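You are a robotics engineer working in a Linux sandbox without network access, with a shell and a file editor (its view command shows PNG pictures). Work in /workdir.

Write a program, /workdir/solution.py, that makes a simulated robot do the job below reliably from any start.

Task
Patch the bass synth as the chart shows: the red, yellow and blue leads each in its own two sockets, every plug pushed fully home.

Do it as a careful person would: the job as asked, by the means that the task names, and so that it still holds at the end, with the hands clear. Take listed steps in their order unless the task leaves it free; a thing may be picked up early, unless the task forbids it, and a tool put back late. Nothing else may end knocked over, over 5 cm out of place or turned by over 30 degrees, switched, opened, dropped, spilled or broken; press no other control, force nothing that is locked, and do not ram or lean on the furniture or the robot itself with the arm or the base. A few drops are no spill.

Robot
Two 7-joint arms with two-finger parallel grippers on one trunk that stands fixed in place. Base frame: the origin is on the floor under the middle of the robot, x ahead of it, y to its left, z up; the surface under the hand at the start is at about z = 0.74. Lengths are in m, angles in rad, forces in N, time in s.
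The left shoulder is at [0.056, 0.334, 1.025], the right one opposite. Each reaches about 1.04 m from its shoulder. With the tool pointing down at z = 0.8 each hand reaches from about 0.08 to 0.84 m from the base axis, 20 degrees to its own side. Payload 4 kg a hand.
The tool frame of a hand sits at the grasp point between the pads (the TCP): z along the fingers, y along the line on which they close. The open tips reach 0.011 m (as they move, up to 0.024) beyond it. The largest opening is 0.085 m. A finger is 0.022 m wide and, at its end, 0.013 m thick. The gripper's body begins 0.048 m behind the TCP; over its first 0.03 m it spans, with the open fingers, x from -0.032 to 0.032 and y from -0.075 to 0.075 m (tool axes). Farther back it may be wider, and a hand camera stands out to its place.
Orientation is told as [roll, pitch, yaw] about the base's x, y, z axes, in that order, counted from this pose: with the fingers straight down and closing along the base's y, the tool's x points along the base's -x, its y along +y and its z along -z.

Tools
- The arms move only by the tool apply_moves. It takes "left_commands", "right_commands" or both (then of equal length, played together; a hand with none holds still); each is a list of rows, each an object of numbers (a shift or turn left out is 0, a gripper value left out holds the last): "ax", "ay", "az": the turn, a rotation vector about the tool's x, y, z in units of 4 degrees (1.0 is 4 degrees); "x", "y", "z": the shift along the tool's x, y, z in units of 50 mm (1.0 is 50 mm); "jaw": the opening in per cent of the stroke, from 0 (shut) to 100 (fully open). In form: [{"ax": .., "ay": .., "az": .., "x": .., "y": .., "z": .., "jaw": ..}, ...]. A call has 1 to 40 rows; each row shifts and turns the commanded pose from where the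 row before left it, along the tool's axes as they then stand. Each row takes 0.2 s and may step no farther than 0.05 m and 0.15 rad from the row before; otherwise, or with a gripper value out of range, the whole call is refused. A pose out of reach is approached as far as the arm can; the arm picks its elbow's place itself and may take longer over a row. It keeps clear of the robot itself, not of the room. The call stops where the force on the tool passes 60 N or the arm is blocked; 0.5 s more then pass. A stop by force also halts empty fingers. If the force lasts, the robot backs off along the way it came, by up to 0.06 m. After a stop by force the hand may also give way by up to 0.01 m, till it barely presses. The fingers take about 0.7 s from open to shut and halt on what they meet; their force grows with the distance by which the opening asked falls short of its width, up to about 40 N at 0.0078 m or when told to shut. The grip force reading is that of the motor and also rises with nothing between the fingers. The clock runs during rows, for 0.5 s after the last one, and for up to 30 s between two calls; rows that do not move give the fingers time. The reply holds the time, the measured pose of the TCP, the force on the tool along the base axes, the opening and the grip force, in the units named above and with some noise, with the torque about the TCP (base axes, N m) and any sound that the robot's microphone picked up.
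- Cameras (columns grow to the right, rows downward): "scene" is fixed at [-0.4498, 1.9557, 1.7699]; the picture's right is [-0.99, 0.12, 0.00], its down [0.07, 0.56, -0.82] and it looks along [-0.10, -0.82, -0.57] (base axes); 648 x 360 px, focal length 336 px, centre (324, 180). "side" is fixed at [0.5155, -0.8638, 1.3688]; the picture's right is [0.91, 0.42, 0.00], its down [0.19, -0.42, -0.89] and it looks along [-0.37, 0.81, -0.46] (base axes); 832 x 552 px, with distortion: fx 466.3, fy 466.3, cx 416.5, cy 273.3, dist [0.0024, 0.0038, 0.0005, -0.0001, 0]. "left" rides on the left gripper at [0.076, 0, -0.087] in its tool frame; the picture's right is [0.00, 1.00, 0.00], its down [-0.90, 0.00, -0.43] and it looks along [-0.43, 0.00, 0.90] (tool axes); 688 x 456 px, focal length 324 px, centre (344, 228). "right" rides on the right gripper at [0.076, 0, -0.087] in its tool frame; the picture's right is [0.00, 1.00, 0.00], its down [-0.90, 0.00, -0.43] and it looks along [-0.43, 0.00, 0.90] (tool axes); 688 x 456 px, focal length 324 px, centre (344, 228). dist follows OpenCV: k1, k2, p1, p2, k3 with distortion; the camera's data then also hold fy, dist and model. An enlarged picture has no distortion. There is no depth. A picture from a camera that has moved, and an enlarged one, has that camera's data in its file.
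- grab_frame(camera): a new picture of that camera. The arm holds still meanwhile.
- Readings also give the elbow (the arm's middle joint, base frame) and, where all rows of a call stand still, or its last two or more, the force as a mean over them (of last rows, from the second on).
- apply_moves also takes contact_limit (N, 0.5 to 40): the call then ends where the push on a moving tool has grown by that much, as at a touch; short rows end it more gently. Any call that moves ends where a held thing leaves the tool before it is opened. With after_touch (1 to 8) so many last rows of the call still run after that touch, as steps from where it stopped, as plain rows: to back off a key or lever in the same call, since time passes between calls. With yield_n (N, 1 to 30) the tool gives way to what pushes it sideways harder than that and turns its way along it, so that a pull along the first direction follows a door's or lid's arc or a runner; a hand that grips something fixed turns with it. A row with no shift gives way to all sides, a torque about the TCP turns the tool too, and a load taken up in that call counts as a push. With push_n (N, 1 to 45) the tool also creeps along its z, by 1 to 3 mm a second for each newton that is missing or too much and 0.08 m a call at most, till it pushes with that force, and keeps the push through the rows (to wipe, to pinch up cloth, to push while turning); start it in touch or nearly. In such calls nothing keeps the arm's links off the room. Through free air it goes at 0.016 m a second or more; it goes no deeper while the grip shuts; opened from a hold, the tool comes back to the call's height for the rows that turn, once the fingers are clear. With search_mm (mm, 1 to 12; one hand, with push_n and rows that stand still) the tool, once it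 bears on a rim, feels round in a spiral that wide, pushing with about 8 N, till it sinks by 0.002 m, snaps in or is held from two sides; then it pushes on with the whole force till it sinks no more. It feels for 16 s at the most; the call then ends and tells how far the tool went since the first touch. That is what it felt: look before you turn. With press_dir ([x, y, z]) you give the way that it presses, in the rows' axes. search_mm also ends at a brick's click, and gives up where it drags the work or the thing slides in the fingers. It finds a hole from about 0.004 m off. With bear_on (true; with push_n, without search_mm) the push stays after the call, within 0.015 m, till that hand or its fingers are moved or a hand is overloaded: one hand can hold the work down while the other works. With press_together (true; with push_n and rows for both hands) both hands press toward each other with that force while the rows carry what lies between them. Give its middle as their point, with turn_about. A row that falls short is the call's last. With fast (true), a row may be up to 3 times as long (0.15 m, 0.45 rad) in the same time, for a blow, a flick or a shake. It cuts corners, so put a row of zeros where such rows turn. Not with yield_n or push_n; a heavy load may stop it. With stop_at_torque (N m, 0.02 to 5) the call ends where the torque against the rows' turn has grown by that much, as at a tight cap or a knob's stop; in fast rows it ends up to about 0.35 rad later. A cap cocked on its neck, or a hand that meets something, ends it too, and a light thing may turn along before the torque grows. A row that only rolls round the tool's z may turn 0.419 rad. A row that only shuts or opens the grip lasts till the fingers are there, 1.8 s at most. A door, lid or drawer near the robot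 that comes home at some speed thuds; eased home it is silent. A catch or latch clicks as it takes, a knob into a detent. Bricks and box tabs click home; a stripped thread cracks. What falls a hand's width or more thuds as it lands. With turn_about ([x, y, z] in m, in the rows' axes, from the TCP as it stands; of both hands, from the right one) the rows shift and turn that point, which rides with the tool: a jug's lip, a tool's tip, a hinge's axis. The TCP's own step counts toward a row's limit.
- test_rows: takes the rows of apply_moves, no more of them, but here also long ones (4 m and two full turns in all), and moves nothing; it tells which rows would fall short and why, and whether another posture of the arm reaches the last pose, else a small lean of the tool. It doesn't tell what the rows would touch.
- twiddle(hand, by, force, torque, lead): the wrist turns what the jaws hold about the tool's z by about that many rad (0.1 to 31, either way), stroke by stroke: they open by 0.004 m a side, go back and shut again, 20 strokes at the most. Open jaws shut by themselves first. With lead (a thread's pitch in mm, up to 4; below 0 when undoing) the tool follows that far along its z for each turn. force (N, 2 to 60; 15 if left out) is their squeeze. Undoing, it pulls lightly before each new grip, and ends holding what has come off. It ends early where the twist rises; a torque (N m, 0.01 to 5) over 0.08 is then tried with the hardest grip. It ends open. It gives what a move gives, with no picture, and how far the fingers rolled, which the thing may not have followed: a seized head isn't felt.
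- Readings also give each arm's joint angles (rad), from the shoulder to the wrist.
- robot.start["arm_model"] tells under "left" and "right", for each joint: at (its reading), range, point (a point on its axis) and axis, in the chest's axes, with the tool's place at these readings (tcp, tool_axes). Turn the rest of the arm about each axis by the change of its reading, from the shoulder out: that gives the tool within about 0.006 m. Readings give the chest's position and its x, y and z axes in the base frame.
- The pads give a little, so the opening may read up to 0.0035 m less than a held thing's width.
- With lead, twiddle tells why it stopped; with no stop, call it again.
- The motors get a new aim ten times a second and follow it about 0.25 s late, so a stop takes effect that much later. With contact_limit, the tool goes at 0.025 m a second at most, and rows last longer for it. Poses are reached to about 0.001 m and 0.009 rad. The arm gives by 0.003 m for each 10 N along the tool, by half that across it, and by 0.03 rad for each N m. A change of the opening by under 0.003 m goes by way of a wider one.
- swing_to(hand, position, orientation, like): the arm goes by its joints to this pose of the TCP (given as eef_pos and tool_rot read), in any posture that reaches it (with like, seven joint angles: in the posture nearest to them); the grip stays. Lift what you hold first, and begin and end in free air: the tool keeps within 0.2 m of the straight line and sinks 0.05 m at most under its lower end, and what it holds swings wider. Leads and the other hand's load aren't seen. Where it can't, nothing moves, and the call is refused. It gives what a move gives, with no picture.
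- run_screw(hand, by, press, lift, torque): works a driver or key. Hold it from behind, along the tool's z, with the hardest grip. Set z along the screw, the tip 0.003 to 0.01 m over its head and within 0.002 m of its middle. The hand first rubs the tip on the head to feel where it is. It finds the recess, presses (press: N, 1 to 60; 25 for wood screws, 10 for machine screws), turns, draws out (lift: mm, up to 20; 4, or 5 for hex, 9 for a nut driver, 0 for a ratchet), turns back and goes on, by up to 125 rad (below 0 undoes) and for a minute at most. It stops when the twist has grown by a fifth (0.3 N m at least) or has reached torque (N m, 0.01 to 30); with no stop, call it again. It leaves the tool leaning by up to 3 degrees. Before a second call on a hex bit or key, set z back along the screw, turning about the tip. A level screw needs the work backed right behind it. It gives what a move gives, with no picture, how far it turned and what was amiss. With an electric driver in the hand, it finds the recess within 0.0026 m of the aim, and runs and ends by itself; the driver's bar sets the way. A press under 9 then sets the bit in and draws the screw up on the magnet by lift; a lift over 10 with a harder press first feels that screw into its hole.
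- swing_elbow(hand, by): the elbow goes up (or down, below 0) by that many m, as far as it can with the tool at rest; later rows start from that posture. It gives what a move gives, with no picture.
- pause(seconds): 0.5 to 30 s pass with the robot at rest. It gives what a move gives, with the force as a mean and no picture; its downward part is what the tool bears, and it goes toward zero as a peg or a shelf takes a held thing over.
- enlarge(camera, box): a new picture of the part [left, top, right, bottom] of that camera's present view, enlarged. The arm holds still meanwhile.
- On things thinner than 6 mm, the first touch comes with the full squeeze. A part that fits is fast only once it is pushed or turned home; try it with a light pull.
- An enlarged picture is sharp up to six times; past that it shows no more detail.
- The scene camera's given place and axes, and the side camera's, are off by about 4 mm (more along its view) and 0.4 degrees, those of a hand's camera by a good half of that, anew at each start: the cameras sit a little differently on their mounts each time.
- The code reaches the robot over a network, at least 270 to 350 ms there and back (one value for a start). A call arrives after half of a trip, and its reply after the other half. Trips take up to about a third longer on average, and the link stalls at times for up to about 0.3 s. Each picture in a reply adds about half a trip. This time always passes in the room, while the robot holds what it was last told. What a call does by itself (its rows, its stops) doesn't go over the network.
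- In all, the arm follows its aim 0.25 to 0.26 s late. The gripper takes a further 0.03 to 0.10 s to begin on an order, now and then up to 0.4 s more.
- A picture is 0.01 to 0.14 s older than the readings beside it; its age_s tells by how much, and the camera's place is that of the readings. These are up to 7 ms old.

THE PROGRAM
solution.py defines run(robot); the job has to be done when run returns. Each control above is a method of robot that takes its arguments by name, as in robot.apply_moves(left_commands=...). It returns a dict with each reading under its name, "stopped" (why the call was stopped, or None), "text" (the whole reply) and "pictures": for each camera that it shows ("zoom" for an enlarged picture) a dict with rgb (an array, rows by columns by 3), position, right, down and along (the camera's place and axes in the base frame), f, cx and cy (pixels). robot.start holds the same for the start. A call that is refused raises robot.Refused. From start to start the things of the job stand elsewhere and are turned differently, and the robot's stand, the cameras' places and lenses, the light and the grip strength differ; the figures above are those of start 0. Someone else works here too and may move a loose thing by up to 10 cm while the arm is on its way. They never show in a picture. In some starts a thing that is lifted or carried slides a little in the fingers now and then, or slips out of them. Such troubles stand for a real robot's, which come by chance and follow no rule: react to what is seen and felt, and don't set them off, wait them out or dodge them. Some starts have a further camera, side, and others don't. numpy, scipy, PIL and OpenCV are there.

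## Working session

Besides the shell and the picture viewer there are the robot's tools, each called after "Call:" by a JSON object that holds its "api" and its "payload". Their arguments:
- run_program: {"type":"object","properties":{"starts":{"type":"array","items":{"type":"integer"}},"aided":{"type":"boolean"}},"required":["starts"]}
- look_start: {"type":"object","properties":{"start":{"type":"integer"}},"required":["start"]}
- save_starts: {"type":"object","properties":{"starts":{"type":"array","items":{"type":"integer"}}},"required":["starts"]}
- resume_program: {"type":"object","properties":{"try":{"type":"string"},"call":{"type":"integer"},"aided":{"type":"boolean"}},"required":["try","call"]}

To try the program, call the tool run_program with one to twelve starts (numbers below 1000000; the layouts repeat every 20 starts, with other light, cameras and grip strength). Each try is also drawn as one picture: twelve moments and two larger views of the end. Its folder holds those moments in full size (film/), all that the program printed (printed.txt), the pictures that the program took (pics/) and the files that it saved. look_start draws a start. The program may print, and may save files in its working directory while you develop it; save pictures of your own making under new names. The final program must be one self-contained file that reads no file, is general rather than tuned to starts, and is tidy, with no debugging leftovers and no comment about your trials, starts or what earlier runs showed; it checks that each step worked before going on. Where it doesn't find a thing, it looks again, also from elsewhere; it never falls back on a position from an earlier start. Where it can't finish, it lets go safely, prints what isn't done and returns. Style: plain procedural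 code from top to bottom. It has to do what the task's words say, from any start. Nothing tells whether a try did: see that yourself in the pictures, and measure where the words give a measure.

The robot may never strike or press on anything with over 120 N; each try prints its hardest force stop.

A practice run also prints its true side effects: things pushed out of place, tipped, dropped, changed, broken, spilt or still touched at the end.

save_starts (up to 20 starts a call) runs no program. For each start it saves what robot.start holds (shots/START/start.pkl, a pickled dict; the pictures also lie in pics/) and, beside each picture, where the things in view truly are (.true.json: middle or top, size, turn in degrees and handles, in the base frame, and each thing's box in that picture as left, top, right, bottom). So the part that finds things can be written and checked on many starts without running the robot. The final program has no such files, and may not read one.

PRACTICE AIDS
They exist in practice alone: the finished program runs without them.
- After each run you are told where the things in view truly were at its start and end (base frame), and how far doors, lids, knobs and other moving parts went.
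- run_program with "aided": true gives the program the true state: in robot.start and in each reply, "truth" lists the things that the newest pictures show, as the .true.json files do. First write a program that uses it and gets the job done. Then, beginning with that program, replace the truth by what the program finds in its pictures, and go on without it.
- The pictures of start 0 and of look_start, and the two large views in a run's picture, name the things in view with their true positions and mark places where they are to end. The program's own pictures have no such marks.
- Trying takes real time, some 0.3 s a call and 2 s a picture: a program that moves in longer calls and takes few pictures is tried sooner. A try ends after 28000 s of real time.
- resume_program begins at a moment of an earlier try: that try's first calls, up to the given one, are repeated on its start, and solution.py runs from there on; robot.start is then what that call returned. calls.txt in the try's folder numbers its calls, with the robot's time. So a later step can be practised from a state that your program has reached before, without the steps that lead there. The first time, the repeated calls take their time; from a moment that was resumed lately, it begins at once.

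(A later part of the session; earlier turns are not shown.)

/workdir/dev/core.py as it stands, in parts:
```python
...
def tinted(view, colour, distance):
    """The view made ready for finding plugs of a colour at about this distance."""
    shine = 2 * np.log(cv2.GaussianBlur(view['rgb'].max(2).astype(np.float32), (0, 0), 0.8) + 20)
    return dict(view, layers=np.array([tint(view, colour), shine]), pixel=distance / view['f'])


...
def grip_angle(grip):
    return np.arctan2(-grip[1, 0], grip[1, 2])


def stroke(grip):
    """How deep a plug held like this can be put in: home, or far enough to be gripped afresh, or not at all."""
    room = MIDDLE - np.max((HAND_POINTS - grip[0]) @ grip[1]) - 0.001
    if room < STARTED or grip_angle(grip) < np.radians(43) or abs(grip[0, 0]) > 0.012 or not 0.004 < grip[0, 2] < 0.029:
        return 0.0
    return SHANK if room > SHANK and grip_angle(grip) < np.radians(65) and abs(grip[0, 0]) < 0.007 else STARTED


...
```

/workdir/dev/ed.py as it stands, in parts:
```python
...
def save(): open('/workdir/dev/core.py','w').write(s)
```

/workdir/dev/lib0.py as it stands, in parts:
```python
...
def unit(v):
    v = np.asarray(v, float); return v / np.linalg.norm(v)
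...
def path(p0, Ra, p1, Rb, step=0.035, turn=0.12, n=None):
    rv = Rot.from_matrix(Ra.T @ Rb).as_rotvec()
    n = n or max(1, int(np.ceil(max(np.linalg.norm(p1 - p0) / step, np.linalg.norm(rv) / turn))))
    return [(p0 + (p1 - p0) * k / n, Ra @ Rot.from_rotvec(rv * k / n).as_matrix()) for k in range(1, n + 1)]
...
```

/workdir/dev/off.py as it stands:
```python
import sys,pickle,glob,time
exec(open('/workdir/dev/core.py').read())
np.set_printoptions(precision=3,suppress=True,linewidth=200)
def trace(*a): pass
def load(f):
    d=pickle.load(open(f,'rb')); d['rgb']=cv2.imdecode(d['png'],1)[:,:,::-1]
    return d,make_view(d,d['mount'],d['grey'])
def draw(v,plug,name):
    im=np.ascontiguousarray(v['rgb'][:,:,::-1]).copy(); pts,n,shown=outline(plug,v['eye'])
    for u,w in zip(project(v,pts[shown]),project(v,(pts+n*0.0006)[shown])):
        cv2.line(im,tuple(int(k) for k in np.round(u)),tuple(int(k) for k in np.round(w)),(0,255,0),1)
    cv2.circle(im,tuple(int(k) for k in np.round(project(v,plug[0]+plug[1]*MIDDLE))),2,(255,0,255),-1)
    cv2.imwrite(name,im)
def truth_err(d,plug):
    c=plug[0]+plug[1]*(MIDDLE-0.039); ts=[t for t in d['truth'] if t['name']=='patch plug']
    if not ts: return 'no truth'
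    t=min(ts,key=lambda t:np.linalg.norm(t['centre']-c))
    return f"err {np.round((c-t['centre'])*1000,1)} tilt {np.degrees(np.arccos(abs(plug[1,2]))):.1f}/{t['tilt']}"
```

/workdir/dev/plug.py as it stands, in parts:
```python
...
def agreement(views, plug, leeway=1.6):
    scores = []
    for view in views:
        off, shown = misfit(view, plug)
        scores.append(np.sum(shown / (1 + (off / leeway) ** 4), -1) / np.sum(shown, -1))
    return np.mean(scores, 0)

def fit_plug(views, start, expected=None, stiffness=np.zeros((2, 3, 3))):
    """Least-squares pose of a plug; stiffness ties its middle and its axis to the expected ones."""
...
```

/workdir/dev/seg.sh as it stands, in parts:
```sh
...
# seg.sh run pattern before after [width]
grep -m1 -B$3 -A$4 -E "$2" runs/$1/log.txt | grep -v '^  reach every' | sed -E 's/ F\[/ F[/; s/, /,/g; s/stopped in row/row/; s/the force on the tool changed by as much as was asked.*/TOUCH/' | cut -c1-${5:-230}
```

```bash
cd /workdir && awk '/^== step #92 /,/^== step #148 /' runs/026_start159/log.txt | grep -v '^  reach every' | sed -E 's/ q\[[^]]*\]//g; s/, /,/g; s/stopped in row/row/; s/the force on the tool changed by as much as was asked.*/TOUCH/' | cut -c1-235
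```

```text
== step #92 t=194 blue held (left,right) unfit () seated () doubtful ()
~196.2 #93 travel<glide<rise R [0.4388,0.0557,0.8802] F[0.3,-0.1,-1.0] o0.0134 e1.11 
~200.0 #94 travel<glide<side_by_side L [0.4265,0.1058,0.9522] F[0.3,0.1,-0.3] o0.013 e1.33 R [0.4266,-0.1057,0.9517] F[0.2,-0.9,-0.4] o0.0134 e1.08 
[v019 left measure_grip]
 FIT grip 0.621 [[0.4278,0.0934,0.939],[0.0093,-0.0712,-0.9974]] d [1.3,6.8,-0.2] deg 4.049 TRUE err [-0.1,-3.5,-6.0] tilt 4.120 76 theta 52.640 slid -5.366 g 14.372 y -1.318
[v020 right measure_grip]
 FIT grip 0.990 [[0.4279,-0.0901,0.9415],[0.0035,-0.0305,-0.9995]] d [1.4,-0.5,1.0] deg 0.231 TRUE err [1.0,-0.5,0.5] tilt 1.758 2 theta 58.642 slid -0.013 g 18.650 y 1.363
way in left GATE 75.000
~207.9 #98 travel<glide<plug_in_first L [0.6496,-0.1078,0.9252] F[-0.1,0.3,-0.5] o0.013 e1.27 R [0.5612,-0.2429,0.9302] F[-0.1,-0.5,0.8] o0.0134 e1.00 
way in left GATE 75.000
~209.5 #100 travel<glide<plug_in L [0.6483,-0.1091,0.9244] F[0.4,0.3,-0.8] o0.013 e1.28 
~211.2 #101 travel<glide<find_opening L [0.648,-0.1089,0.8988] F[-0.2,-0.4,-0.8] o0.013 e1.26 
[v021 left look_at_socket]
  synth [3.7,1.4,-0.0,-25.8] (3,6,7,10,11)
 FIT grip 0.654 [[0.6511,-0.1202,0.8856],[0.0072,-0.0328,-0.9994]] d [-1.1,-0.5,0.9] deg 1.676 TRUE err [1.2,-2.6,-5.4] tilt 1.922 80 theta 50.966 slid -4.437 g 14.513 y -0.091
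~214.1 #103 travel<glide<find_opening L [0.6518,-0.1093,0.8721] F[-0.3,0.1,0.4] o0.013 e1.25 
[v022 left look_at_socket]
  synth [0.4363,-0.0233,0.0405,-0.3713] (3,6,7,9,10,11)
 FIT grip 0.699 [[0.6552,-0.1192,0.8597],[0.0086,-0.0171,-0.9998]] d [0.6,1.0,1.1] deg 1.068 TRUE err [1.3,-2.4,-4.3] tilt 1.095 82 theta 49.924 slid -4.048 g 13.340 y -0.883
~216.6 #105 travel<glide<settle L [0.6526,-0.109,0.8682] F[-0.6,0.5,-0.2] o0.013 e1.25 
~217.9 #106 travel<glide<settle L [0.652,-0.1105,0.8682] F[-0.6,-0.5,-0.3] o0.013 e1.25 
  tip-hole [-0.2,-0.3,5.1]
~220.8 #107 shift<find_opening<plug_in L [0.6522,-0.1105,0.8498] F[-0.5,0.7,0.5] o0.013 e1.24 
  probe depth 13.253 [-0.5,0.7,0.5]
~222.7 #108 shift<push_home<finish_plug L [0.652,-0.1108,0.8405] F[0.3,-0.5,-0.5] o0.013 e1.23 
  push 22.543 [0.3,-0.5,-0.5] False
~223.9 #109 shift<push_home<finish_plug L [0.6527,-0.1108,0.8372] F[-0.2,0.6,0.0] o0.013 e1.23 
  push 25.843 [-0.2,0.6,0.0] False
~225.2 #110 shift<push_home<finish_plug L [0.6526,-0.1109,0.8342] F[-0.7,0.2,0.7] o0.013 e1.23 
  push 28.843 [-0.7,0.2,0.7] False
~226.5 #111 shift<push_home<finish_plug L [0.6525,-0.1099,0.831] F[-0.5,-0.3,0.1] o0.013 e1.22 
  push 32.043 [-0.5,-0.3,0.1] False
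~227.8 #112 shift<push_home<finish_plug L [0.6522,-0.1101,0.828] F[0.2,-0.5,0.2] o0.013 e1.22 
  push 35.054 [0.2,-0.5,0.2] False
~229.1 #113 shift<push_home<finish_plug L [0.6523,-0.11,0.8262] F[-0.4,-0.9,1.9] o0.013 e1.22 
  push 36.853 [-0.4,-0.9,1.9] False
~230.3 #114 shift<push_home<finish_plug L [0.6523,-0.11,0.8261] F[-1.8,0.4,5.9] o0.013 e1.22 
  push 36.932 [-1.8,0.4,5.9] False
~231.6 #115 shift<push_home<finish_plug L [0.6526,-0.1101,0.8261] F[-1.8,1.8,10.6] o0.013 e1.22 
  push 36.911 [-1.8,1.8,10.6] False
~232.9 #116 shift<push_home<finish_plug L [0.653,-0.1103,0.8259] F[-2.6,2.4,13.0] o0.013 e1.22 
  push 37.077 [-2.6,2.4,13.0] False
~234.2 #117 shift<push_home<finish_plug L [0.6532,-0.1105,0.8257] F[-1.6,1.6,15.8] o0.013 e1.22 
  push 37.230 [-1.6,1.6,15.8] False
~235.4 #118 shift<push_home<finish_plug L [0.6535,-0.1111,0.8249] F[-0.7,0.5,16.2] o0.013 e1.21 
  push 37.995 [-0.7,0.5,16.2] False
~236.8 #119 shift<push_home<finish_plug L [0.6535,-0.1111,0.8248] F[-1.4,0.6,20.9] o0.013 e1.22 
  push 38.074 [-1.4,0.6,20.9] False
~238.1 #120 shift<relax<finish_plug L [0.6537,-0.1112,0.8249] F[0.6,-1.0,11.5] o0.013 e1.21 
~239.3 #121 shift<relax<finish_plug L [0.6532,-0.1109,0.8249] F[2.7,-1.1,6.9] o0.013 e1.22 
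~240.4 #122 shift<relax<finish_plug L [0.6524,-0.1101,0.8249] F[-0.1,-1.1,5.1] o0.013 e1.22 
~241.5 #123 shift<relax<finish_plug L [0.6522,-0.1099,0.8249] F[-0.3,-1.2,2.3] o0.013 e1.22 
~242.5 #124 shift<relax<finish_plug L [0.652,-0.1099,0.8249] F[-0.3,-0.2,2.2] o0.013 e1.22 
~243.6 #125 shift<relax<finish_plug L [0.6509,-0.1099,0.825] F[0.4,-0.1,1.6] o0.013 e1.22 
~244.9 #126 set_jaw<let_go<finish_plug L [0.6506,-0.1101,0.8248] F[-0.2,-0.1,-1.3] o0.0236 e1.22 
~247.6 #127 shift<let_go<finish_plug L [0.6438,-0.0811,0.8502] F[0.1,0.4,-0.9] o0.0236 e1.24 
[v023 left finish_plug]
 FIT seated GATE 0.055 [[0.6552,-0.1196,0.845],[0.0032,-0.0044,-1.0]] d [0.0,0.0,24.8] deg 0.309 TRUE err [11.3,-36.6,12.0] tilt 0.309 54
~255.5 #129 travel<back_out<go_home L [0.6358,-0.0501,1.0003] F[0.5,0.0,-0.1] o0.0236 e1.34 
~259.8 #130 travel<glide<go_home L [0.4196,0.3603,1.0357] F[-0.1,0.4,0.4] o0.0236 e1.40 
~264.4 #131 go_home<finish_plug<plug_in L [0.42,0.3616,1.038] F[0.4,1.0,0.2] o0.0236 e1.15 
== step #131 t=264 blue held (right) unfit () seated () doubtful ()
~266.1 #132 travel<glide<rise R [0.5621,-0.2432,0.9508] F[0.5,0.0,0.2] o0.0134 e1.01 
~278.1 #133 travel<glide<hand_over R [0.4322,-0.131,1.1545] F[0.2,0.2,0.1] o0.0134 e1.34 
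~285.1 #135 set_jaw<take<hand_over L [0.4199,0.3615,1.0379] F[0.2,0.5,-0.1] o0.0236 e1.15 
~289.2 #137 travel<glide<sight_plug L [0.3833,0.1267,0.9551] F[-0.6,-0.5,0.0] o0.0236 e1.13 
[v024 left sight_plug]
~292.0 #139 travel<glide<sight_plug L [0.4844,0.1275,0.9538] F[-0.1,0.4,-0.7] o0.0236 e1.10 
[v025 left sight_plug]
 FIT sight None
~295.3 #142 travel<glide<sight_plug L [0.4829,0.1269,0.9549] F[0.2,-0.5,1.0] o0.0236 e1.10 
[v026 left sight_plug]
~297.9 #144 travel<glide<sight_plug L [0.3839,0.1283,0.9552] F[-0.7,0.5,-0.2] o0.0236 e1.13 
[v027 left sight_plug]
 FIT sight None
SETBACK blue the blue plug could not be taken
~302.3 #146 travel<back_out<go_home L [0.3835,0.1613,0.9997] F[-0.3,-0.5,0.2] o0.0236 e1.13 
~304.8 #147 travel<glide<go_home L [0.4216,0.3617,1.0385] F[-0.2,0.3,0.1] o0.0236 e1.15 
[v028 right <genexpr>]
== step #148 t=305 blue held (right) unfit () seated () doubtful ()
```

```bash
cd /workdir && cat dev/v2p.py dev/mont.py; python - <<'EOF'
exec(open('/workdir/dev/off.py').read())
from PIL import Image
ims=[]
for n in (19,21,22,23,24,25):
    import os
    f=f'runs/026_start159/f{n:03d}.jpg'
    ims.append(Image.open(f) if os.path.exists(f) else Image.fromarray(load(f'runs/026_start159/v{n:03d}.pkl')[0]['rgb']))
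W,H=516,342
im=Image.new('RGB',(W*3,H*2))
for k,i in enumerate(ims): im.paste(i.resize((W,H)),((k%3)*W,(k//3)*H))
im.save('/tmp/m.png')
EOF
```

```text
import sys,pickle,cv2
for f in sys.argv[1:]:
    d=pickle.load(open(f,'rb')); open('/tmp/'+f.split('/')[-1][:-4]+'.png','wb').write(d['png'].tobytes())
import sys
from PIL import Image, ImageDraw
out=sys.argv[1]; cols=int(sys.argv[2]); sc=float(sys.argv[3]); fs=sys.argv[4:]
w,h=int(688*sc),int(456*sc)
W=Image.new('RGB',(w*cols,h*((len(fs)+cols-1)//cols)))
for j,f in enumerate(fs):
    rot=f.endswith('@'); f=f.rstrip('@')
    im=Image.open(f).convert('RGB')
    if rot: im=im.rotate(180)
    k=min(w/im.width,h/im.height); im=im.resize((int(im.width*k),int(im.height*k)),Image.LANCZOS)
    ImageDraw.Draw(im).text((3,3),'/'.join(f.split('/')[-3:])[-40:],fill=(0,255,0))
    W.paste(im,((j%cols)*w,(j//cols)*h))
W.save(out)
```

View /tmp/m.png

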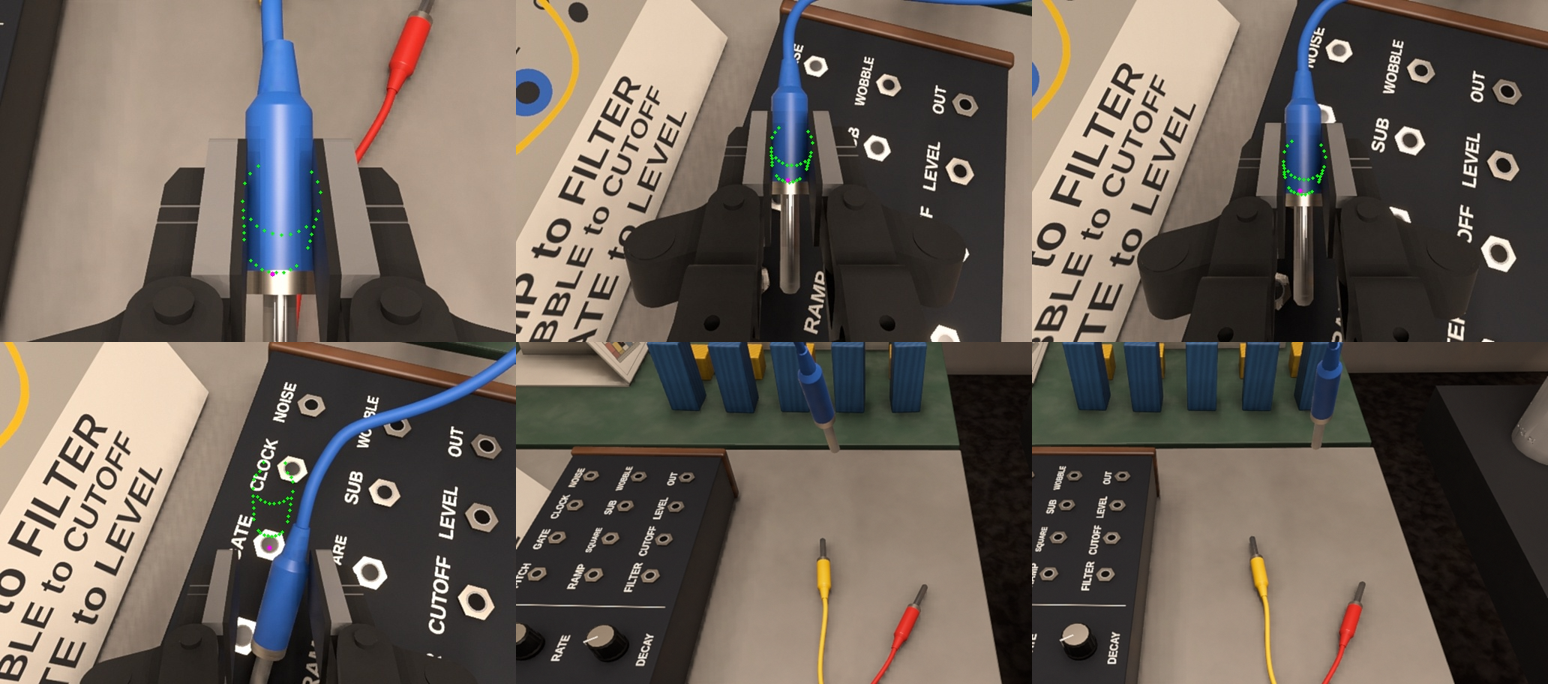

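```bash
cd /workdir && sed -n '/^def tinted/,/^# -.* reading the chart/p' dev/core.py
```

```text
def tinted(view, colour, distance):
    """The view made ready for finding plugs of a colour at about this distance."""
    shine = 2 * np.log(cv2.GaussianBlur(view['rgb'].max(2).astype(np.float32), (0, 0), 0.8) + 20)
    return dict(view, layers=np.array([tint(view, colour), shine]), pixel=distance / view['f'])


def outline(plug, eye):
    """The edges of the coloured part of a plug (or of many) as seen from eye: points, outward normals, which show."""
    middle, axis = plug[..., None, 0, :], plug[..., None, 1, :]
    along = np.sum((eye - middle) * axis, -1) - MIDDLE
    across = eye - middle - axis * (along + MIDDLE)[..., None]
    off = np.maximum(np.linalg.norm(across, axis=-1), 0.01)
    flank = np.arccos((EDGE_RADIUS + (EDGE_PLACE > REAR) * 0.125 * (along + EDGE_PLACE)).clip(-off, off) / off)
    shoulder = np.arccos(np.clip((RADIUS + 0.667 * (along + REAR)) / off, -0.72, 0.72))
    angle = (flank * EDGE_FLANK + shoulder * EDGE_SHOULDER)[..., None]
    radial = unit(across) * np.cos(angle) + np.cross(axis, unit(across)) * np.sin(angle)
    points = middle + axis * (MIDDLE - EDGE_PLACE)[:, None] + radial * EDGE_RADIUS[:, None]
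    on_ring = np.isin(EDGE_PLACE, (FRONT, REAR))[:, None]
    normals = unit(np.cross(np.where(on_ring, np.cross(axis, radial), axis), points - eye))
    away = np.where(EDGE_LAYER[:, None] == 1, radial, points - middle)
    normals *= np.sign(np.sum(normals * away, -1, keepdims=True))
    slant = off / np.maximum(np.abs(along + EDGE_PLACE), 1e-3)
    clear = (EDGE_PLACE <= REAR) | (np.hypot(EDGE_RADIUS, (EDGE_PLACE - REAR) * slant) > 1.1 * RADIUS)
    lit = (along < 0) & (slant < 0.8) & (axis[..., 2] < -0.8)
    return points, normals, clear & (lit | (EDGE_LAYER == 0))


def fall(view, points, normals, span):
    """By how much the picture falls off from span inside these outline points to span outside them."""
    uv = project(view, [points - normals * span, points + normals * span])
    places = [np.broadcast_to(EDGE_LAYER, uv.shape[:-1]), uv[..., 1], uv[..., 0]]
    inside, outside = map_coordinates(view['layers'], places, order=1, cval=np.nan)
    return np.nan_to_num(inside - outside)


def agreement(views, plug, span=0.0005):
    """The share of a plug's outline that the views bear out, to within about span."""
    shares = []
    for view in views:
        points, normals, shown = outline(plug, view['eye'])
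        edge = np.clip(fall(view, points, normals, np.hypot(span, view['pixel'])) / 0.6, -1, 1)
        shares.append(np.sum(shown * edge, -1) / np.sum(shown, -1))
    return np.mean(shares, 0)


def fit_plug(views, plug, expected=None, stiffness=np.zeros((2, 3, 3))):
    """Draws a plug's outline to the nearest edges; stiffness ties its grip point and direction to the expected ones."""
    expected = plug if expected is None else expected
    for reach in (0.003, 0.003, 0.002, 0.0015, 0.001, 0.001, 0.0007):
        spin = np.cross(plug[1], np.eye(3))
        rows = [np.hstack([stiffness[0], np.zeros((3, 3))]), np.hstack([np.zeros((3, 3)), -stiffness[1] @ spin.T]),
                np.diag([100.0] * 3 + [3.0] * 3)]
        gaps = [stiffness[0] @ (expected[0] - plug[0]), stiffness[1] @ (expected[1] - plug[1]), np.zeros(6)]
        for view in views:
            points, normals, shown = outline(plug, view['eye'])
            steps = np.linspace(-1, 1, 31)[:, None] * np.hypot(reach, 2 * view['pixel'])
            edges = fall(view, points + normals * steps[..., None], normals, np.hypot(0.00015, view['pixel']))
            keen = np.maximum(edges * (1 - 0.5 * (steps / steps[-1]) ** 2), 1e-6)
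            peak = np.maximum(keen - 0.7 * keen.max(0), 0) * (np.abs(steps - steps[keen.argmax(0), 0]) < 0.3 * steps[-1])
            gap = np.sum(peak * steps, 0) / peak.sum(0) - BLEED * view['pixel']
            doubt = np.sqrt(0.00025 ** 2 + (0.4 * view['pixel']) ** 2 + (0.0002 / reach * gap) ** 2)
            weight = shown * np.minimum(keen.max(0) / 0.3, 1) / doubt
            rows.append(np.hstack([normals, np.cross(points - plug[0], normals)]) * weight[:, None])
            gaps.append(gap * weight)
        rows, gaps = np.vstack(rows), np.concatenate(gaps)
        trust = np.ones(len(gaps))
        for _ in range(4):
            move = np.linalg.lstsq(rows * trust[:, None], gaps * trust, rcond=None)[0]
            trust[12:] = 1 / np.hypot(1, (rows @ move - gaps)[12:] / 1.5)
        plug = np.array([plug[0] + move[:3], unit(plug[1] + np.cross(move[3:], plug[1]))])
    return plug


def thick_spots(view):
    """The pixels where the colour is about as thick as a barrel."""
    expected = RADIUS / view['pixel']
    disc = cv2.getStructuringElement(cv2.MORPH_ELLIPSE, (2 * int(0.3 * expected) + 1,) * 2)
    mask = cv2.morphologyEx((view['layers'][0] > 0.9).astype(np.uint8), cv2.MORPH_CLOSE, disc)
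    thickness = cv2.GaussianBlur(cv2.distanceTransform(mask, cv2.DIST_L2, 5) - 0.5, (0, 0), 0.7)
    top = cv2.dilate(thickness, np.ones((2 * int(1.6 * expected) + 1,) * 2, np.uint8))
    ridge = (thickness > 0.86 * top) & (thickness > 0.5 * expected) & (thickness < 1.7 * expected)
    return cv2.connectedComponentsWithStats(ridge.astype(np.uint8))[3][1:]


def best_turn(views, middle, directions):
    trials = np.array([[middle + axis * shift, axis] for axis in directions for shift in (-0.004, 0.001, 0.006)])
    return trials[np.argmax(agreement(views, trials, 0.002))]


def lying_plugs(view, colour, synth):
    """The plugs of a colour that lie on the table or on the synth, as (score, plug)."""
    view = tinted(view, colour, (view['eye'][2] - TABLE) / -view['axes'][2, 2])
    turns = np.radians(np.arange(0, 360, 10))
    level = np.column_stack([np.cos(turns), np.sin(turns), 0 * turns])
    found = []
    for pixel in thick_spots(view):
        middle = on_plane(view, pixel, NUT_TOP + RADIUS)
        if np.any(np.abs((middle - synth[:3]) @ synth_axes(synth))[:2] > CASE):
            middle = on_plane(view, pixel, TABLE + RADIUS)
        if 0.15 < middle[0] < synth[0] + 0.1 and abs(middle[1] - synth[1]) < 0.48:
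            plug = best_turn([view], middle, level)
            if agreement([view], plug, 0.002) > 0.55:
                plug = fit_plug([view], plug, stiffness=np.array([np.diag([0, 0, 2000.0]), np.diag([0, 0, 8.0])]))
                found.append((agreement([view], plug), plug))
    return [(score, plug) for score, plug in found if score > 0.72]


def plug_in_space(views, guess, others):
    """The plug that both views show lying or hanging about as guess tells, leaving out those at others; or None."""
    count = np.arange(300) + 0.5
    rise, turn = 1 - count / 150, count * 2.39996
    directions = np.column_stack([np.cos(turn) * np.sqrt(1 - rise ** 2), np.sin(turn) * np.sqrt(1 - rise ** 2), rise])
    directions = directions[np.abs(np.arcsin(rise) - np.arcsin(np.clip(guess[1, 2], -1, 1))) < np.radians(60)]
    near, best, best_rank = guess[0], None, -np.inf
    for a, b in itertools.product(*[rays(view, thick_spots(view)) for view in views]):
        s, t = np.linalg.lstsq(np.column_stack([a, -b]), views[1]['eye'] - views[0]['eye'], rcond=None)[0]
        ends = views[0]['eye'] + s * a, views[1]['eye'] + t * b
        middle = np.mean(ends, 0)
        if np.linalg.norm(ends[0] - ends[1]) > 0.012 or np.linalg.norm(middle - near) > 0.15:
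            continue
        plug = fit_plug(views, best_turn(views, middle, directions))
        score = agreement(views, plug)
        rank = score - 1.5 * np.linalg.norm(plug[0] - near)
        if score > 0.66 and rank > best_rank and all(np.linalg.norm(plug[0] - p) > 0.015 for p in others):
            best, best_rank = plug, rank
    return best


# ---------------------------------------------------------------- reading the chart
```

```bash
cd /workdir && F='s/ q\[[^]]*\]//g; s/, /,/g'; echo 159; grep -E '^==|SETBACK|FIT sight|FIT last|set_jaw<close_on|reach .*short' runs/026_start159/log.txt | sed -E "$F" | cut -c1-180 | tail -32; echo; echo 99; grep -E '^==|SETBACK|^synth|FIT sight|FIT last|set_jaw<close_on|reach .*short' runs/026_start99/log.txt | sed -E "$F" | cut -c1-180 | awk '/^== .* yellow/{exit} {print}' | head -60
```

```text
159
 FIT last look 1.000 [[0.4406,-0.0313,0.9091],[-0.0624,0.0034,-0.998]] d [0.0,-0.1,-0.4] deg 0.562 TRUE err [0.8,0.7,0.1] tilt 3.586 4
~978.4 #449 set_jaw<close_on<take L [0.441,-0.015,0.9194] F[0.4,-0.9,0.3] o0.0129 e1.21 
== step #449 t=978 red held (right,left) unfit () seated (9,7) doubtful ()
== step #483 t=1044 red held (right) unfit () seated (9,7,4) doubtful ()
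== step #517 t=1134 blue held () unfit () seated (9,7,4,8) doubtful ()
 FIT sight 1.000 [[0.42,-0.1371,0.7497],[-0.1171,-0.984,-0.1345]] d [-0.1,5.5,3.2] deg 5.899 TRUE err [0.5,-0.9,-0.1] tilt 82.268 83
 FIT last look 1.000 [[0.42,-0.1369,0.7496],[-0.1184,-0.9858,-0.1192]] d [0.0,0.2,-0.1] deg 0.889 TRUE err [0.5,-0.7,0.1] tilt 83.155 83
~1170.2 #533 set_jaw<close_on<take R [0.4213,-0.129,0.7669] F[0.1,0.8,0.3] o0.0127 e1.22 
== step #533 t=1170 blue held (right) unfit () seated (9,7,4,8) doubtful ()
 FIT sight None
 FIT sight None
SETBACK blue the blue plug could not be taken
== step #550 t=1215 blue held (right) unfit () seated (9,7,4,8) doubtful ()
 FIT sight None
 FIT sight None
SETBACK blue the blue plug could not be taken
== step #566 t=1245 blue held (right) unfit () seated (9,7,4,8) doubtful ()
 FIT sight None
 FIT sight None
SETBACK blue the blue plug could not be taken
== step #589 t=1306 blue held () unfit () seated (9,7,4,8) doubtful ()
 FIT sight 0.889 [[0.4139,-0.1384,0.7531],[-0.1334,-0.9704,-0.2015]] d [0.0,9.6,6.6] deg 5.439 TRUE err [1.2,-1.1,0.4] tilt 78.375 79
 FIT last look 0.901 [[0.4139,-0.1382,0.753],[-0.1316,-0.9719,-0.1952]] d [0.0,0.2,-0.1] deg 0.388 TRUE err [1.2,-0.8,0.4] tilt 78.746 79
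~1346.9 #606 set_jaw<close_on<take R [0.4142,-0.1315,0.7719] F[-2.0,-0.8,1.2] o0.0132 e1.28 
== step #606 t=1347 blue held (right) unfit () seated (9,7,4,8) doubtful ()
 FIT sight None
 FIT sight None
SETBACK blue the blue plug could not be taken
== step #623 t=1391 blue held (right) unfit () seated (9,7,4,8) doubtful ()
 FIT sight None
 FIT sight None
SETBACK blue the blue plug could not be taken

99
synth [0.6101,-0.0817,0.8038,0.0041] [610.1,-81.7,5.8,4.1] (0,12)
== step #22 t=68 blue held () unfit () seated () doubtful ()
 FIT sight 1.000 [[0.4919,-0.0598,0.7465],[-0.3132,-0.9495,0.0167]] d [0.4,1.6,0.0] deg 6.531 TRUE err [-0.2,0.9,-0.3] tilt 89.044 90
SETBACK blue the blue plug is out of reach
== step #44 t=133 blue held () unfit () seated () doubtful ()
 FIT sight None
 FIT sight None
SETBACK blue the blue plug could not be taken
== step #60 t=161 blue held () unfit () seated () doubtful ()
 FIT sight 1.000 [[0.4918,-0.0602,0.7476],[-0.313,-0.9493,0.0288]] d [0.3,1.1,1.1] deg 6.364 TRUE err [-0.3,0.5,1.0] tilt 88.349 90
SETBACK blue the blue plug is out of reach
== step #82 t=227 blue held () unfit () seated () doubtful ()
 FIT sight 1.000 [[0.4918,-0.06,0.7474],[-0.312,-0.9497,0.0279]] d [0.2,1.4,0.9] deg 6.071 TRUE err [-0.2,0.6,0.7] tilt 88.402 90
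SETBACK blue the blue plug is out of reach
== step #104 t=292 blue held () unfit () seated () doubtful ()
 FIT sight None
 FIT sight None
SETBACK blue the blue plug could not be taken
== step #135 t=384 blue held () unfit () seated () doubtful ()
 FIT sight 1.000 [[0.492,-0.0599,0.7471],[-0.3108,-0.9501,0.0247]] d [-0.2,1.6,0.7] deg 5.589 TRUE err [-0.1,0.7,0.4] tilt 88.587 90
SETBACK blue the blue plug is out of reach
== step #160 t=462 blue held () unfit () seated () doubtful ()
SETBACK blue no blue plug can be reached
== step #179 t=534 blue held () unfit () seated () doubtful ()
 FIT sight 1.000 [[0.5942,0.2485,0.7466],[0.3133,0.9497,0.0003]] d [-0.8,-0.4,0.2] deg 10.233 TRUE err [0.3,-1.2,-0.4] tilt 89.982 90
 FIT last look 1.000 [[0.5943,0.2486,0.7465],[0.3125,0.9499,-0.0067]] d [0.1,0.2,-0.1] deg 0.404 TRUE err [0.4,-1.0,-0.5] tilt 89.616 90
~564.1 #196 set_jaw<close_on<take L [0.5913,0.2359,0.7664] F[0.1,0.1,0.0] o0.0131 e1.16 
== step #196 t=564 blue held (left) unfit () seated () doubtful ()
 FIT sight 1.000 [[0.4277,0.0705,0.8285],[-0.1354,-0.5111,-0.8488]] d [0.1,29.5,-81.4] deg 31.919 TRUE err [-0.0,0.9,-0.5] tilt 31.919 35
 FIT sight 1.000 [[0.4272,0.0708,0.8288],[-0.1412,-0.5434,-0.8275]] d [-0.5,0.2,0.2] deg 2.240 TRUE err [-0.6,0.7,-0.0] tilt 34.154 35
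 FIT last look 0.954 [[0.4264,0.0706,0.828],[-0.132,-0.5642,-0.815]] d [-0.8,-0.2,-0.8] deg 1.489 TRUE err [-1.3,0.2,-0.6] tilt 35.412 35
~654.3 #249 set_jaw<close_on<take R [0.4361,0.0636,0.8443] F[0.2,0.2,-0.2] o0.0135 e1.12 
== step #249 t=654 blue held (left,right) unfit () seated () doubtful ()
SETBACK blue the blue plug has slid in the fingers
== step #264 t=683 blue held (left,right) unfit (left) seated () doubtful ()
== step #270 t=697 blue held (right) unfit () seated () doubtful ()
 FIT sight 1.000 [[0.41,-0.0745,0.9089],[-0.2217,-0.1208,-0.9676]] d [-22.6,-33.4,-1.4] deg 14.626 TRUE err [-0.8,-1.1,0.4] tilt 14.626 14
 FIT last look 1.000 [[0.4106,-0.0748,0.9082],[-0.2143,-0.1176,-0.9697]] d [0.6,-0.3,-0.7] deg 0.478 TRUE err [-0.1,-1.3,-0.4] tilt 14.150 14
~722.9 #286 set_jaw<close_on<take L [0.4168,-0.0583,0.9155] F[-0.2,0.1,0.3] o0.0127 e1.17 
== step #286 t=723 blue held (right,left) unfit () seated () doubtful ()
== step #322 t=786 blue held (right) unfit () seated (1) doubtful ()
```

```bash
cd /workdir && cat > /tmp/gs.py <<'EOF'
import re,glob,numpy as np
rows=[]
for f in sorted(glob.glob('runs/0[12]*_start*/log.txt')):
    run=f.split('/')[1]
    if int(run[:3])<14: continue
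    n=None
    for l in open(f):
        m=re.match(r'\[v(\d+)',l)
        if m: n=m[1]
        m=re.match(r' FIT grip ([\d.]+) .*TRUE err (\[.*?\]) tilt ([\d.]+) (\d+) theta ([-\d.]+)',l)
        if m: rows.append((float(m[1]),run,n,np.array(eval(m[2])),float(m[3]),int(m[4]),float(m[5])))
rows.sort(key=lambda r:r[0])
print(len(rows), np.percentile([r[0] for r in rows],[1,2,5,10,25,50]))
for r in rows[:32]: print(*r)
EOF
python /tmp/gs.py
```

```text
921 [0.6216 0.7784 0.878  0.9    0.933  0.966 ]
0.057 017_start26 046 [ -2.7 -39.3 152.5] 2.03 22 55.39
0.113 017_start21 017 [ -0.  -25.5 160.2] 7.233 39 64.517
0.139 017_start31 068 [ -0.5 183.4  -5.3] 13.32 2 43.864
0.264 017_start21 047 [ 3.8 23.3 37.8] 15.313 28 44.572
0.275 017_start30 022 [ 9.3 22.1 40.2] 0.313 32 58.091
0.57 023_start59 023 [ 0.7 -2.4 -0.2] 7.155 94 38.266
0.575 023_start99 032 [-0.6  0.9 -0.6] 0.271 1 59.054
0.58 023_start59 020 [ 1.3 -4.  -1.6] 6.622 86 50.101
0.594 023_start99 025 [-0.7 -5.2 -3.2] 5.04 87 51.771
0.621 026_start159 019 [-0.1 -3.5 -6. ] 4.12 76 52.64
0.624 023_start99 029 [-0.5 -4.7 -2.1] 8.869 86 48.054
0.654 026_start159 021 [ 1.2 -2.6 -5.4] 1.922 80 50.966
0.654 026_start99 099 [ 5.5 -3.2 -2.4] 14.986 60 62.539
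0.683 023_start99 031 [-0.   1.3 -0.8] 1.122 0 59.238
0.699 026_start159 022 [ 1.3 -2.4 -4.3] 1.095 82 49.924
0.7 023_start99 038 [ 0.5 -3.9 -1. ] 4.162 90 48.541
0.718 023_start59 022 [ 1.9 -3.3 -0.3] 4.14 93 45.772
0.738 023_start99 037 [ 1.2 -4.1 -1.2] 4.436 94 52.584
0.764 026_start39 017 [ 0.6  0.3 -1.3] 0.591 33 56.51
0.8 026_start59 019 [ 0.3 -5.7 -6.4] 23.176 79 80.01
0.829 026_start179 019 [-0.2 -5.6 -7.7] 21.437 84 78.617
0.833 026_start179 043 [1.1 0.9 1.2] 2.609 3 59.615
0.833 026_start99 097 [-0.2 -5.3 -3.4] 20.77 80 77.552
0.835 026_start139 019 [ 0.7 -4.9 -8.1] 27.867 76 84.876
0.837 015_start2 029 [-0.7 -0.4  1.2] 0.322 0 56.577
0.841 017_start27 050 [-0.6 -0.2  0.9] 4.033 4 60.927
0.854 017_start21 027 [-0.9  1.  -1.1] 0.57 0 57.229
0.854 017_start21 056 [-0.8  0.7  0.1] 0.546 0 57.44
0.856 026_start179 023 [1.4 1.  1.1] 0.8 1 57.445
0.861 016_start11 054 [ 2.   0.  -0.6] 0.285 0 57.975
0.863 017_start24 030 [ 1.3  0.5 -0.2] 2.162 2 54.62
0.863 026_start179 059 [0.8 1.  1.7] 1.805 2 58.695
```

```bash
cd /workdir && python - <<'EOF'
exec(open('/workdir/dev/off.py').read())
from PIL import Image
import re
L=open('runs/026_start159/log.txt').read().split('\n')
ns=[int(L[i-1][2:5]) for i,l in enumerate(L) if 'FIT sight None' in l]
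print(ns)
ims=[]
for n in (ns[0],ns[-5],ns[-1]):
  for k in (n-1,n):
    d,v=load(f'runs/026_start159/v{k:03d}.pkl')
    print(k,d['pose'][0],v['eye'],v['axes'][:,2],[(t['centre'],t['tilt'],t['yaw']) for t in d['truth'] if t['name']=='patch plug' and t['centre'][2]>0.82], d['held'])
    ims.append(Image.fromarray(d['rgb']))
L=open('runs/026_start99/log.txt').read().split('\n')
ns=[int(L[i-1][2:5]) for i,l in enumerate(L) if 'FIT sight None' in l]
print(ns)
for k in (ns[0],):
    ims.append(Image.fromarray(load(f'runs/026_start99/v{k:03d}.pkl')[0]['rgb']))
for k in (31,32):
    ims.append(Image.open(f'runs/023_start99/f{k:03d}.jpg'))
W,H=459,304
im=Image.new('RGB',(W*3,H*3))
for k,i in enumerate(ims): im.paste(i.resize((W,H)),((k%3)*W,(k//3)*H))
im.save('/tmp/m.png')
EOF
sed -n '/^== step #22/,/^== step #60/p' runs/026_start99/log.txt | grep -E '^plugs|reach' | cut -c1-400
```

```text
[25, 27, 30, 32, 35, 37, 138, 140, 143, 145, 148, 150, 158, 160, 163, 165]
24 [0.383 0.127 0.955] [0.387 0.159 1.068] [-0.002 -0.523 -0.852] [([0.415, -0.095, 0.924], 21, 144.0), ([0.432, -0.135, 1.126], 46, 41.0)] {'right': array([[-0.   ,  0.001,  0.019],
       [-0.854,  0.002,  0.52 ]])}
25 [0.484 0.128 0.954] [0.487 0.16  1.067] [ 0.006 -0.523 -0.852] [([0.415, -0.095, 0.924], 21, 144.0), ([0.432, -0.134, 1.126], 46, 38.0)] {'right': array([[-0.   ,  0.001,  0.019],
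       [-0.854,  0.002,  0.52 ]])}
149 [0.482 0.127 0.955] [0.485 0.158 1.068] [ 0.003 -0.522 -0.853] [([0.412, -0.121, 0.935], 21, -130.0), ([0.432, -0.135, 1.126], 47, 149.0)] {'right': array([[ 0.   , -0.   ,  0.019],
       [-0.844, -0.   ,  0.537]])}
150 [0.381 0.127 0.954] [0.385 0.158 1.068] [-0.003 -0.523 -0.853] [([0.412, -0.121, 0.935], 21, -130.0), ([0.432, -0.135, 1.126], 47, 149.0)] {'right': array([[ 0.   , -0.   ,  0.019],
       [-0.844, -0.   ,  0.537]])}
164 [0.482 0.128 0.954] [0.485 0.159 1.068] [ 0.003 -0.52  -0.854] [([0.413, -0.115, 0.94], 24, -150.0), ([0.432, -0.143, 1.119], 49, 135.0)] {'right': array([[ 0.001,  0.   ,  0.02 ],
       [-0.843,  0.   ,  0.538]])}
165 [0.38  0.127 0.955] [0.383 0.159 1.068] [ 0.005 -0.527 -0.85 ] [([0.413, -0.115, 0.94], 24, -150.0), ([0.432, -0.143, 1.119], 49, 135.0)] {'right': array([[ 0.001,  0.   ,  0.02 ],
       [-0.843,  0.   ,  0.538]])}
[23, 25, 60, 62]
plugs blue ((1.000, [[0.4912, -0.0629, 0.7464], [-0.2828, -0.9571, -0.0628]]), (1.000, [[0.5948, 0.2484, 0.7464], [0.2515, 0.9576, 0.1404]]), (0.950, [[0.4922, -0.0616, 0.7464], [-0.31, -0.9493, 0.0529]])) options ()
plugs blue ((1.000, [[0.4912, -0.0629, 0.7464], [-0.2828, -0.9571, -0.0628]]), (1.000, [[0.5948, 0.2484, 0.7464], [0.2515, 0.9576, 0.1404]]), (0.950, [[0.4922, -0.0616, 0.7464], [-0.31, -0.9493, 0.0529]]), (1.000, [[0.4913, -0.0627, 0.7464], [-0.2862, -0.9564, -0.0581]]), (1.000, [[0.5948, 0.2484, 0.7464], [0.2508, 0.9571, 0.1452]])) options ()
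plugs blue ((1.000, [[0.4912, -0.0629, 0.7464], [-0.2828, -0.9571, -0.0628]]), (1.000, [[0.5948, 0.2484, 0.7464], [0.2515, 0.9576, 0.1404]]), (0.950, [[0.4922, -0.0616, 0.7464], [-0.31, -0.9493, 0.0529]]), (1.000, [[0.4913, -0.0627, 0.7464], [-0.2862, -0.9564, -0.0581]]), (1.000, [[0.5948, 0.2484, 0.7464], [0.2508, 0.9571, 0.1452]]), (1.000, [[0.4915, -0.0617, 0.7464], [-0.2761, -0.952, -0.1319]])
plugs blue ((1.000, [[0.4912, -0.0629, 0.7464], [-0.2828, -0.9571, -0.0628]]), (1.000, [[0.5948, 0.2484, 0.7464], [0.2515, 0.9576, 0.1404]]), (0.950, [[0.4922, -0.0616, 0.7464], [-0.31, -0.9493, 0.0529]]), (1.000, [[0.4913, -0.0627, 0.7464], [-0.2862, -0.9564, -0.0581]]), (1.000, [[0.5948, 0.2484, 0.7464], [0.2508, 0.9571, 0.1452]]), (1.000, [[0.4915, -0.0617, 0.7464], [-0.2761, -0.952, -0.1319]])
plugs blue ((1.000, [[0.4912, -0.0629, 0.7464], [-0.2828, -0.9571, -0.0628]]), (1.000, [[0.5948, 0.2484, 0.7464], [0.2515, 0.9576, 0.1404]]), (0.950, [[0.4922, -0.0616, 0.7464], [-0.31, -0.9493, 0.0529]]), (1.000, [[0.4913, -0.0627, 0.7464], [-0.2862, -0.9564, -0.0581]]), (1.000, [[0.5948, 0.2484, 0.7464], [0.2508, 0.9571, 0.1452]]), (1.000, [[0.4915, -0.0617, 0.7464], [-0.2761, -0.952, -0.1319]])
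plugs blue ((1.000, [[0.4912, -0.0629, 0.7464], [-0.2828, -0.9571, -0.0628]]), (1.000, [[0.5948, 0.2484, 0.7464], [0.2515, 0.9576, 0.1404]]), (0.950, [[0.4922, -0.0616, 0.7464], [-0.31, -0.9493, 0.0529]]), (1.000, [[0.4913, -0.0627, 0.7464], [-0.2862, -0.9564, -0.0581]]), (1.000, [[0.5948, 0.2484, 0.7464], [0.2508, 0.9571, 0.1452]]), (1.000, [[0.4915, -0.0617, 0.7464], [-0.2761, -0.952, -0.1319]])
plugs blue ((1.000, [[0.4912, -0.0629, 0.7464], [-0.2828, -0.9571, -0.0628]]), (1.000, [[0.5948, 0.2484, 0.7464], [0.2515, 0.9576, 0.1404]]), (0.950, [[0.4922, -0.0616, 0.7464], [-0.31, -0.9493, 0.0529]]), (1.000, [[0.4913, -0.0627, 0.7464], [-0.2862, -0.9564, -0.0581]]), (1.000, [[0.5948, 0.2484, 0.7464], [0.2508, 0.9571, 0.1452]]), (1.000, [[0.4915, -0.0617, 0.7464], [-0.2761, -0.952, -0.1319]])
  reach every row is in reach
SETBACK blue the blue plug is out of reach
plugs blue ((1.000, [[0.4911, -0.0629, 0.7464], [-0.2731, -0.9574, -0.0943]]), (1.000, [[0.5947, 0.2483, 0.7464], [0.2589, 0.9578, 0.1247]]), (0.950, [[0.4923, -0.0615, 0.7464], [-0.3143, -0.948, 0.0497]]), (0.860, [[0.4728, -0.4263, 0.7466], [0.0016, 0.9855, -0.1698]])) options ((3.490, left, [0.4728, -0.4263, 0.7466]), (2.320, right, [0.4728, -0.4263, 0.7466]))
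  reach every row is in reach
  reach every row is in reach
```

View /tmp/m.png

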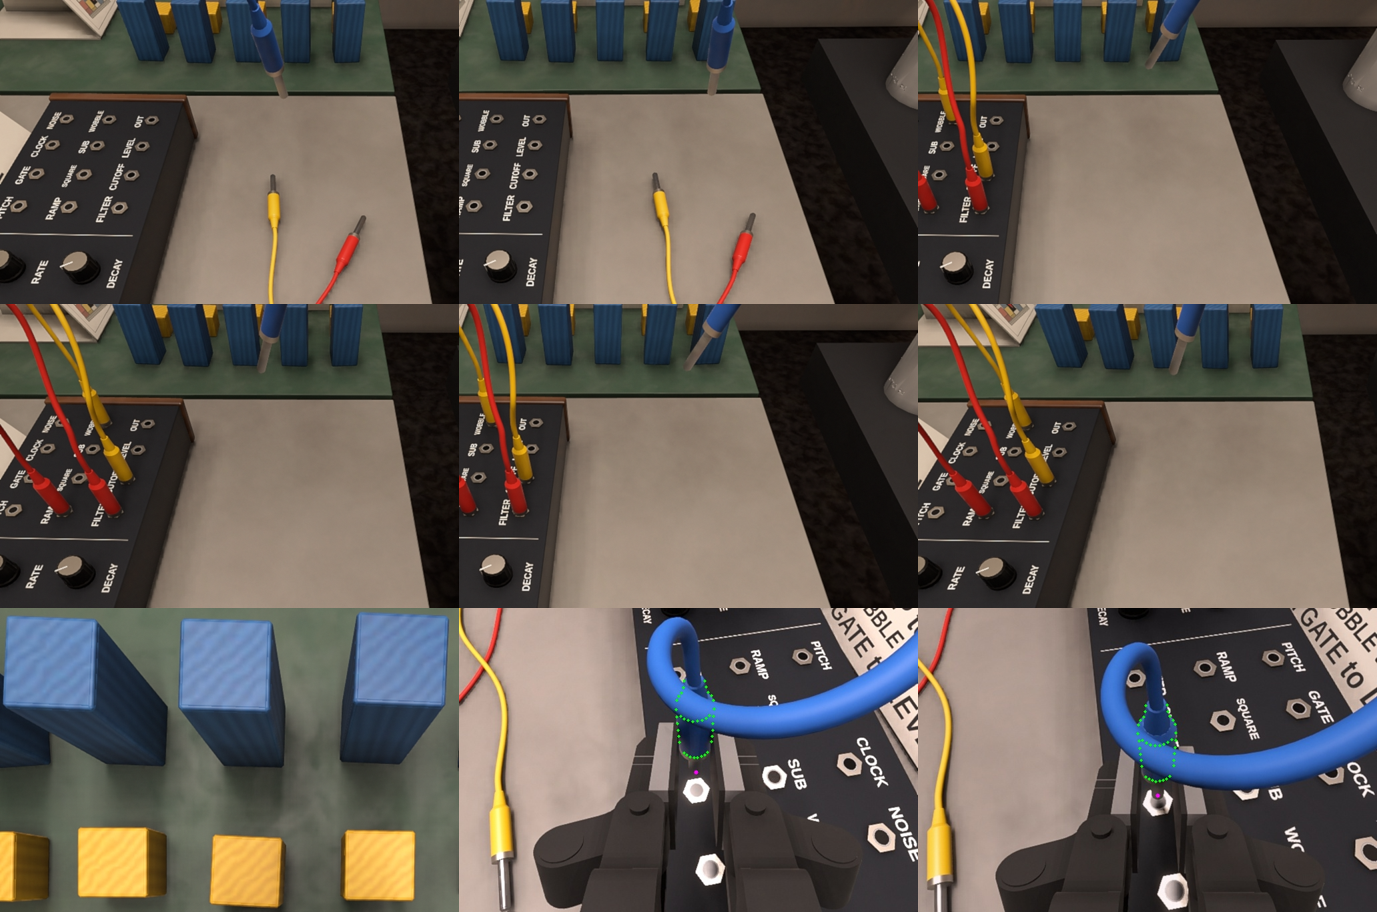

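```bash
cd /workdir && cat > /tmp/mg.py <<'EOF'
exec(open('/workdir/dev/off.py').read())
import re,os
from multiprocessing import Pool
def fit(d,view,colour,hi,keep=True):
    position,axes=d['pose']; grip=d['held'][d['hand']]
    expected=np.array([position+axes@grip[0],axes@grip[1]])
    view=tinted(view,colour,0.12)
    sight = unit(expected[0] - view['eye'])
    across = np.cross(axes[:, 1], sight)
    trials = np.array([[expected[0] + across * slide + sight * depth, Rot.from_rotvec(axes[:, 1] * turn).apply(expected[1])]
                       for slide in np.arange(-0.012, 0.0121, 0.001) for depth in np.arange(-0.012, 0.0121, 0.004)
                       for turn in np.radians(hi)])
    trials = trials[trials[:, 1] @ across * np.sign(across @ axes[:, 0]) < -0.13]
    change = np.linalg.norm(trials - expected, axis=2) @ [3.0, 0.25]
    plug = trials[np.argmax(agreement([view], trials, 0.0008) - change*keep)]
    stiffness = np.array([np.diag([400.0, 1000, 400]) @ axes.T, np.diag([5.0, 100, 5]) @ axes.T])
    plug = fit_plug([view], plug, expected, stiffness)
    g=np.array([plug[0]-position,plug[1]])@axes
    return round(float(agreement([view],plug)),2), round(float(np.degrees(grip_angle(g)))), stroke(g)
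def job(a):
    run,n,colour,score,tilt,true=a
    d,view=load(f'runs/{run}/v{n}.pkl')
    if d['hand'] not in d['held']: return None
    return a, fit(d,view,colour,np.arange(-28,45,4)), fit(d,view,colour,np.r_[-96:-28:8,-28:45:4,52:100:8])
rows=[]
for f in sorted(glob.glob('runs/0[12]*_start*/log.txt')):
    run=f.split('/')[1]
    if int(run[:3])<15: continue
    n=None
    for l in open(f):
        m=re.match(r'== step \S+ \S+ (\w+)',l)
        if m: colour=m[1]
        m=re.match(r'\[v(\d+)',l)
        if m: n=m[1]
        m=re.match(r' FIT grip ([\d.]+) .*TRUE err (\[.*?\]) tilt ([\d.]+) (\d+) theta ([-\d.]+)',l)
        if m and os.path.exists(f'runs/{run}/v{n}.pkl'): rows.append((run,n,colour,float(m[1]),float(m[3]),int(m[4])))
rows=[r for k,r in enumerate(rows) if r[3]<0.87 or abs(r[4]-r[5])>5 or k%6==0]
print(len(rows),os.cpu_count())
with Pool(4) as p: out=[o for o in p.map(job,rows) if o]
for a,o,w in out:
    if o!=w or a[3]<0.8 or abs(a[4]-a[5])>6: print(*a,o,w)
EOF
time python /tmp/mg.py
```

```text
177 2
017_start21 017 blue 0.113 7.233 39 (0.11, 65, 0.03) (0.11, 65, 0.03)
017_start21 047 yellow 0.264 15.313 28 (0.26, 45, 0.03) (0.26, 45, 0.03)
017_start26 046 yellow 0.057 2.03 22 (0.06, 55, 0.03) (0.06, 55, 0.03)
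017_start27 071 red 0.895 16.685 8 (0.89, 43, 0.0) (0.89, 43, 0.0)
017_start30 022 blue 0.275 0.313 32 (0.28, 58, 0.014) (0.28, 58, 0.014)
017_start31 068 red 0.139 13.32 2 (0.14, 44, 0.014) (0.14, 44, 0.014)
023_start59 020 blue 0.58 6.622 86 (0.58, 50, 0.03) (0.58, 50, 0.03)
023_start59 022 blue 0.718 4.14 93 (0.72, 46, 0.03) (0.72, 46, 0.03)
023_start59 023 blue 0.57 7.155 94 (0.57, 38, 0.0) (0.57, 38, 0.0)
023_start99 025 blue 0.594 5.04 87 (0.59, 52, 0.03) (0.59, 52, 0.03)
023_start99 029 blue 0.624 8.869 86 (0.62, 48, 0.03) (0.62, 48, 0.03)
023_start99 031 blue 0.683 1.122 0 (0.68, 59, 0.014) (0.68, 59, 0.014)
023_start99 032 blue 0.575 0.271 1 (0.57, 59, 0.014) (0.57, 59, 0.014)
023_start99 037 blue 0.738 4.436 94 (0.74, 53, 0.03) (0.74, 53, 0.03)
023_start99 038 blue 0.7 4.162 90 (0.7, 49, 0.03) (0.7, 49, 0.03)
026_start119 017 blue 0.945 38.132 44 (0.94, 95, 0.0) (0.96, 99, 0.0)
026_start139 019 blue 0.835 27.867 76 (0.83, 85, 0.0) (0.83, 85, 0.0)
026_start159 019 blue 0.621 4.12 76 (0.62, 53, 0.03) (0.62, 53, 0.03)
026_start159 021 blue 0.654 1.922 80 (0.65, 51, 0.03) (0.65, 51, 0.03)
026_start159 022 blue 0.699 1.095 82 (0.7, 50, 0.03) (0.7, 50, 0.03)
026_start179 019 blue 0.829 21.437 84 (0.83, 79, 0.014) (0.83, 79, 0.014)
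026_start179 021 blue 0.892 1.851 62 (0.89, 80, 0.0) (0.89, 80, 0.0)
026_start39 017 blue 0.764 0.591 33 (0.76, 57, 0.03) (0.76, 57, 0.03)
026_start59 019 blue 0.8 23.176 79 (0.8, 80, 0.014) (0.8, 80, 0.014)
026_start59 021 blue 0.898 0.974 56 (0.9, 81, 0.0) (0.9, 81, 0.0)
026_start99 097 blue 0.833 20.77 80 (0.83, 78, 0.014) (0.83, 78, 0.014)
026_start99 099 blue 0.654 14.986 60 (0.65, 63, 0.03) (0.65, 63, 0.03)
026_start99 100 blue 0.891 18.4 74 (0.89, 81, 0.0) (0.89, 81, 0.0)
real	1m7.278s
user	2m3.997s
sys	0m6.535s
```

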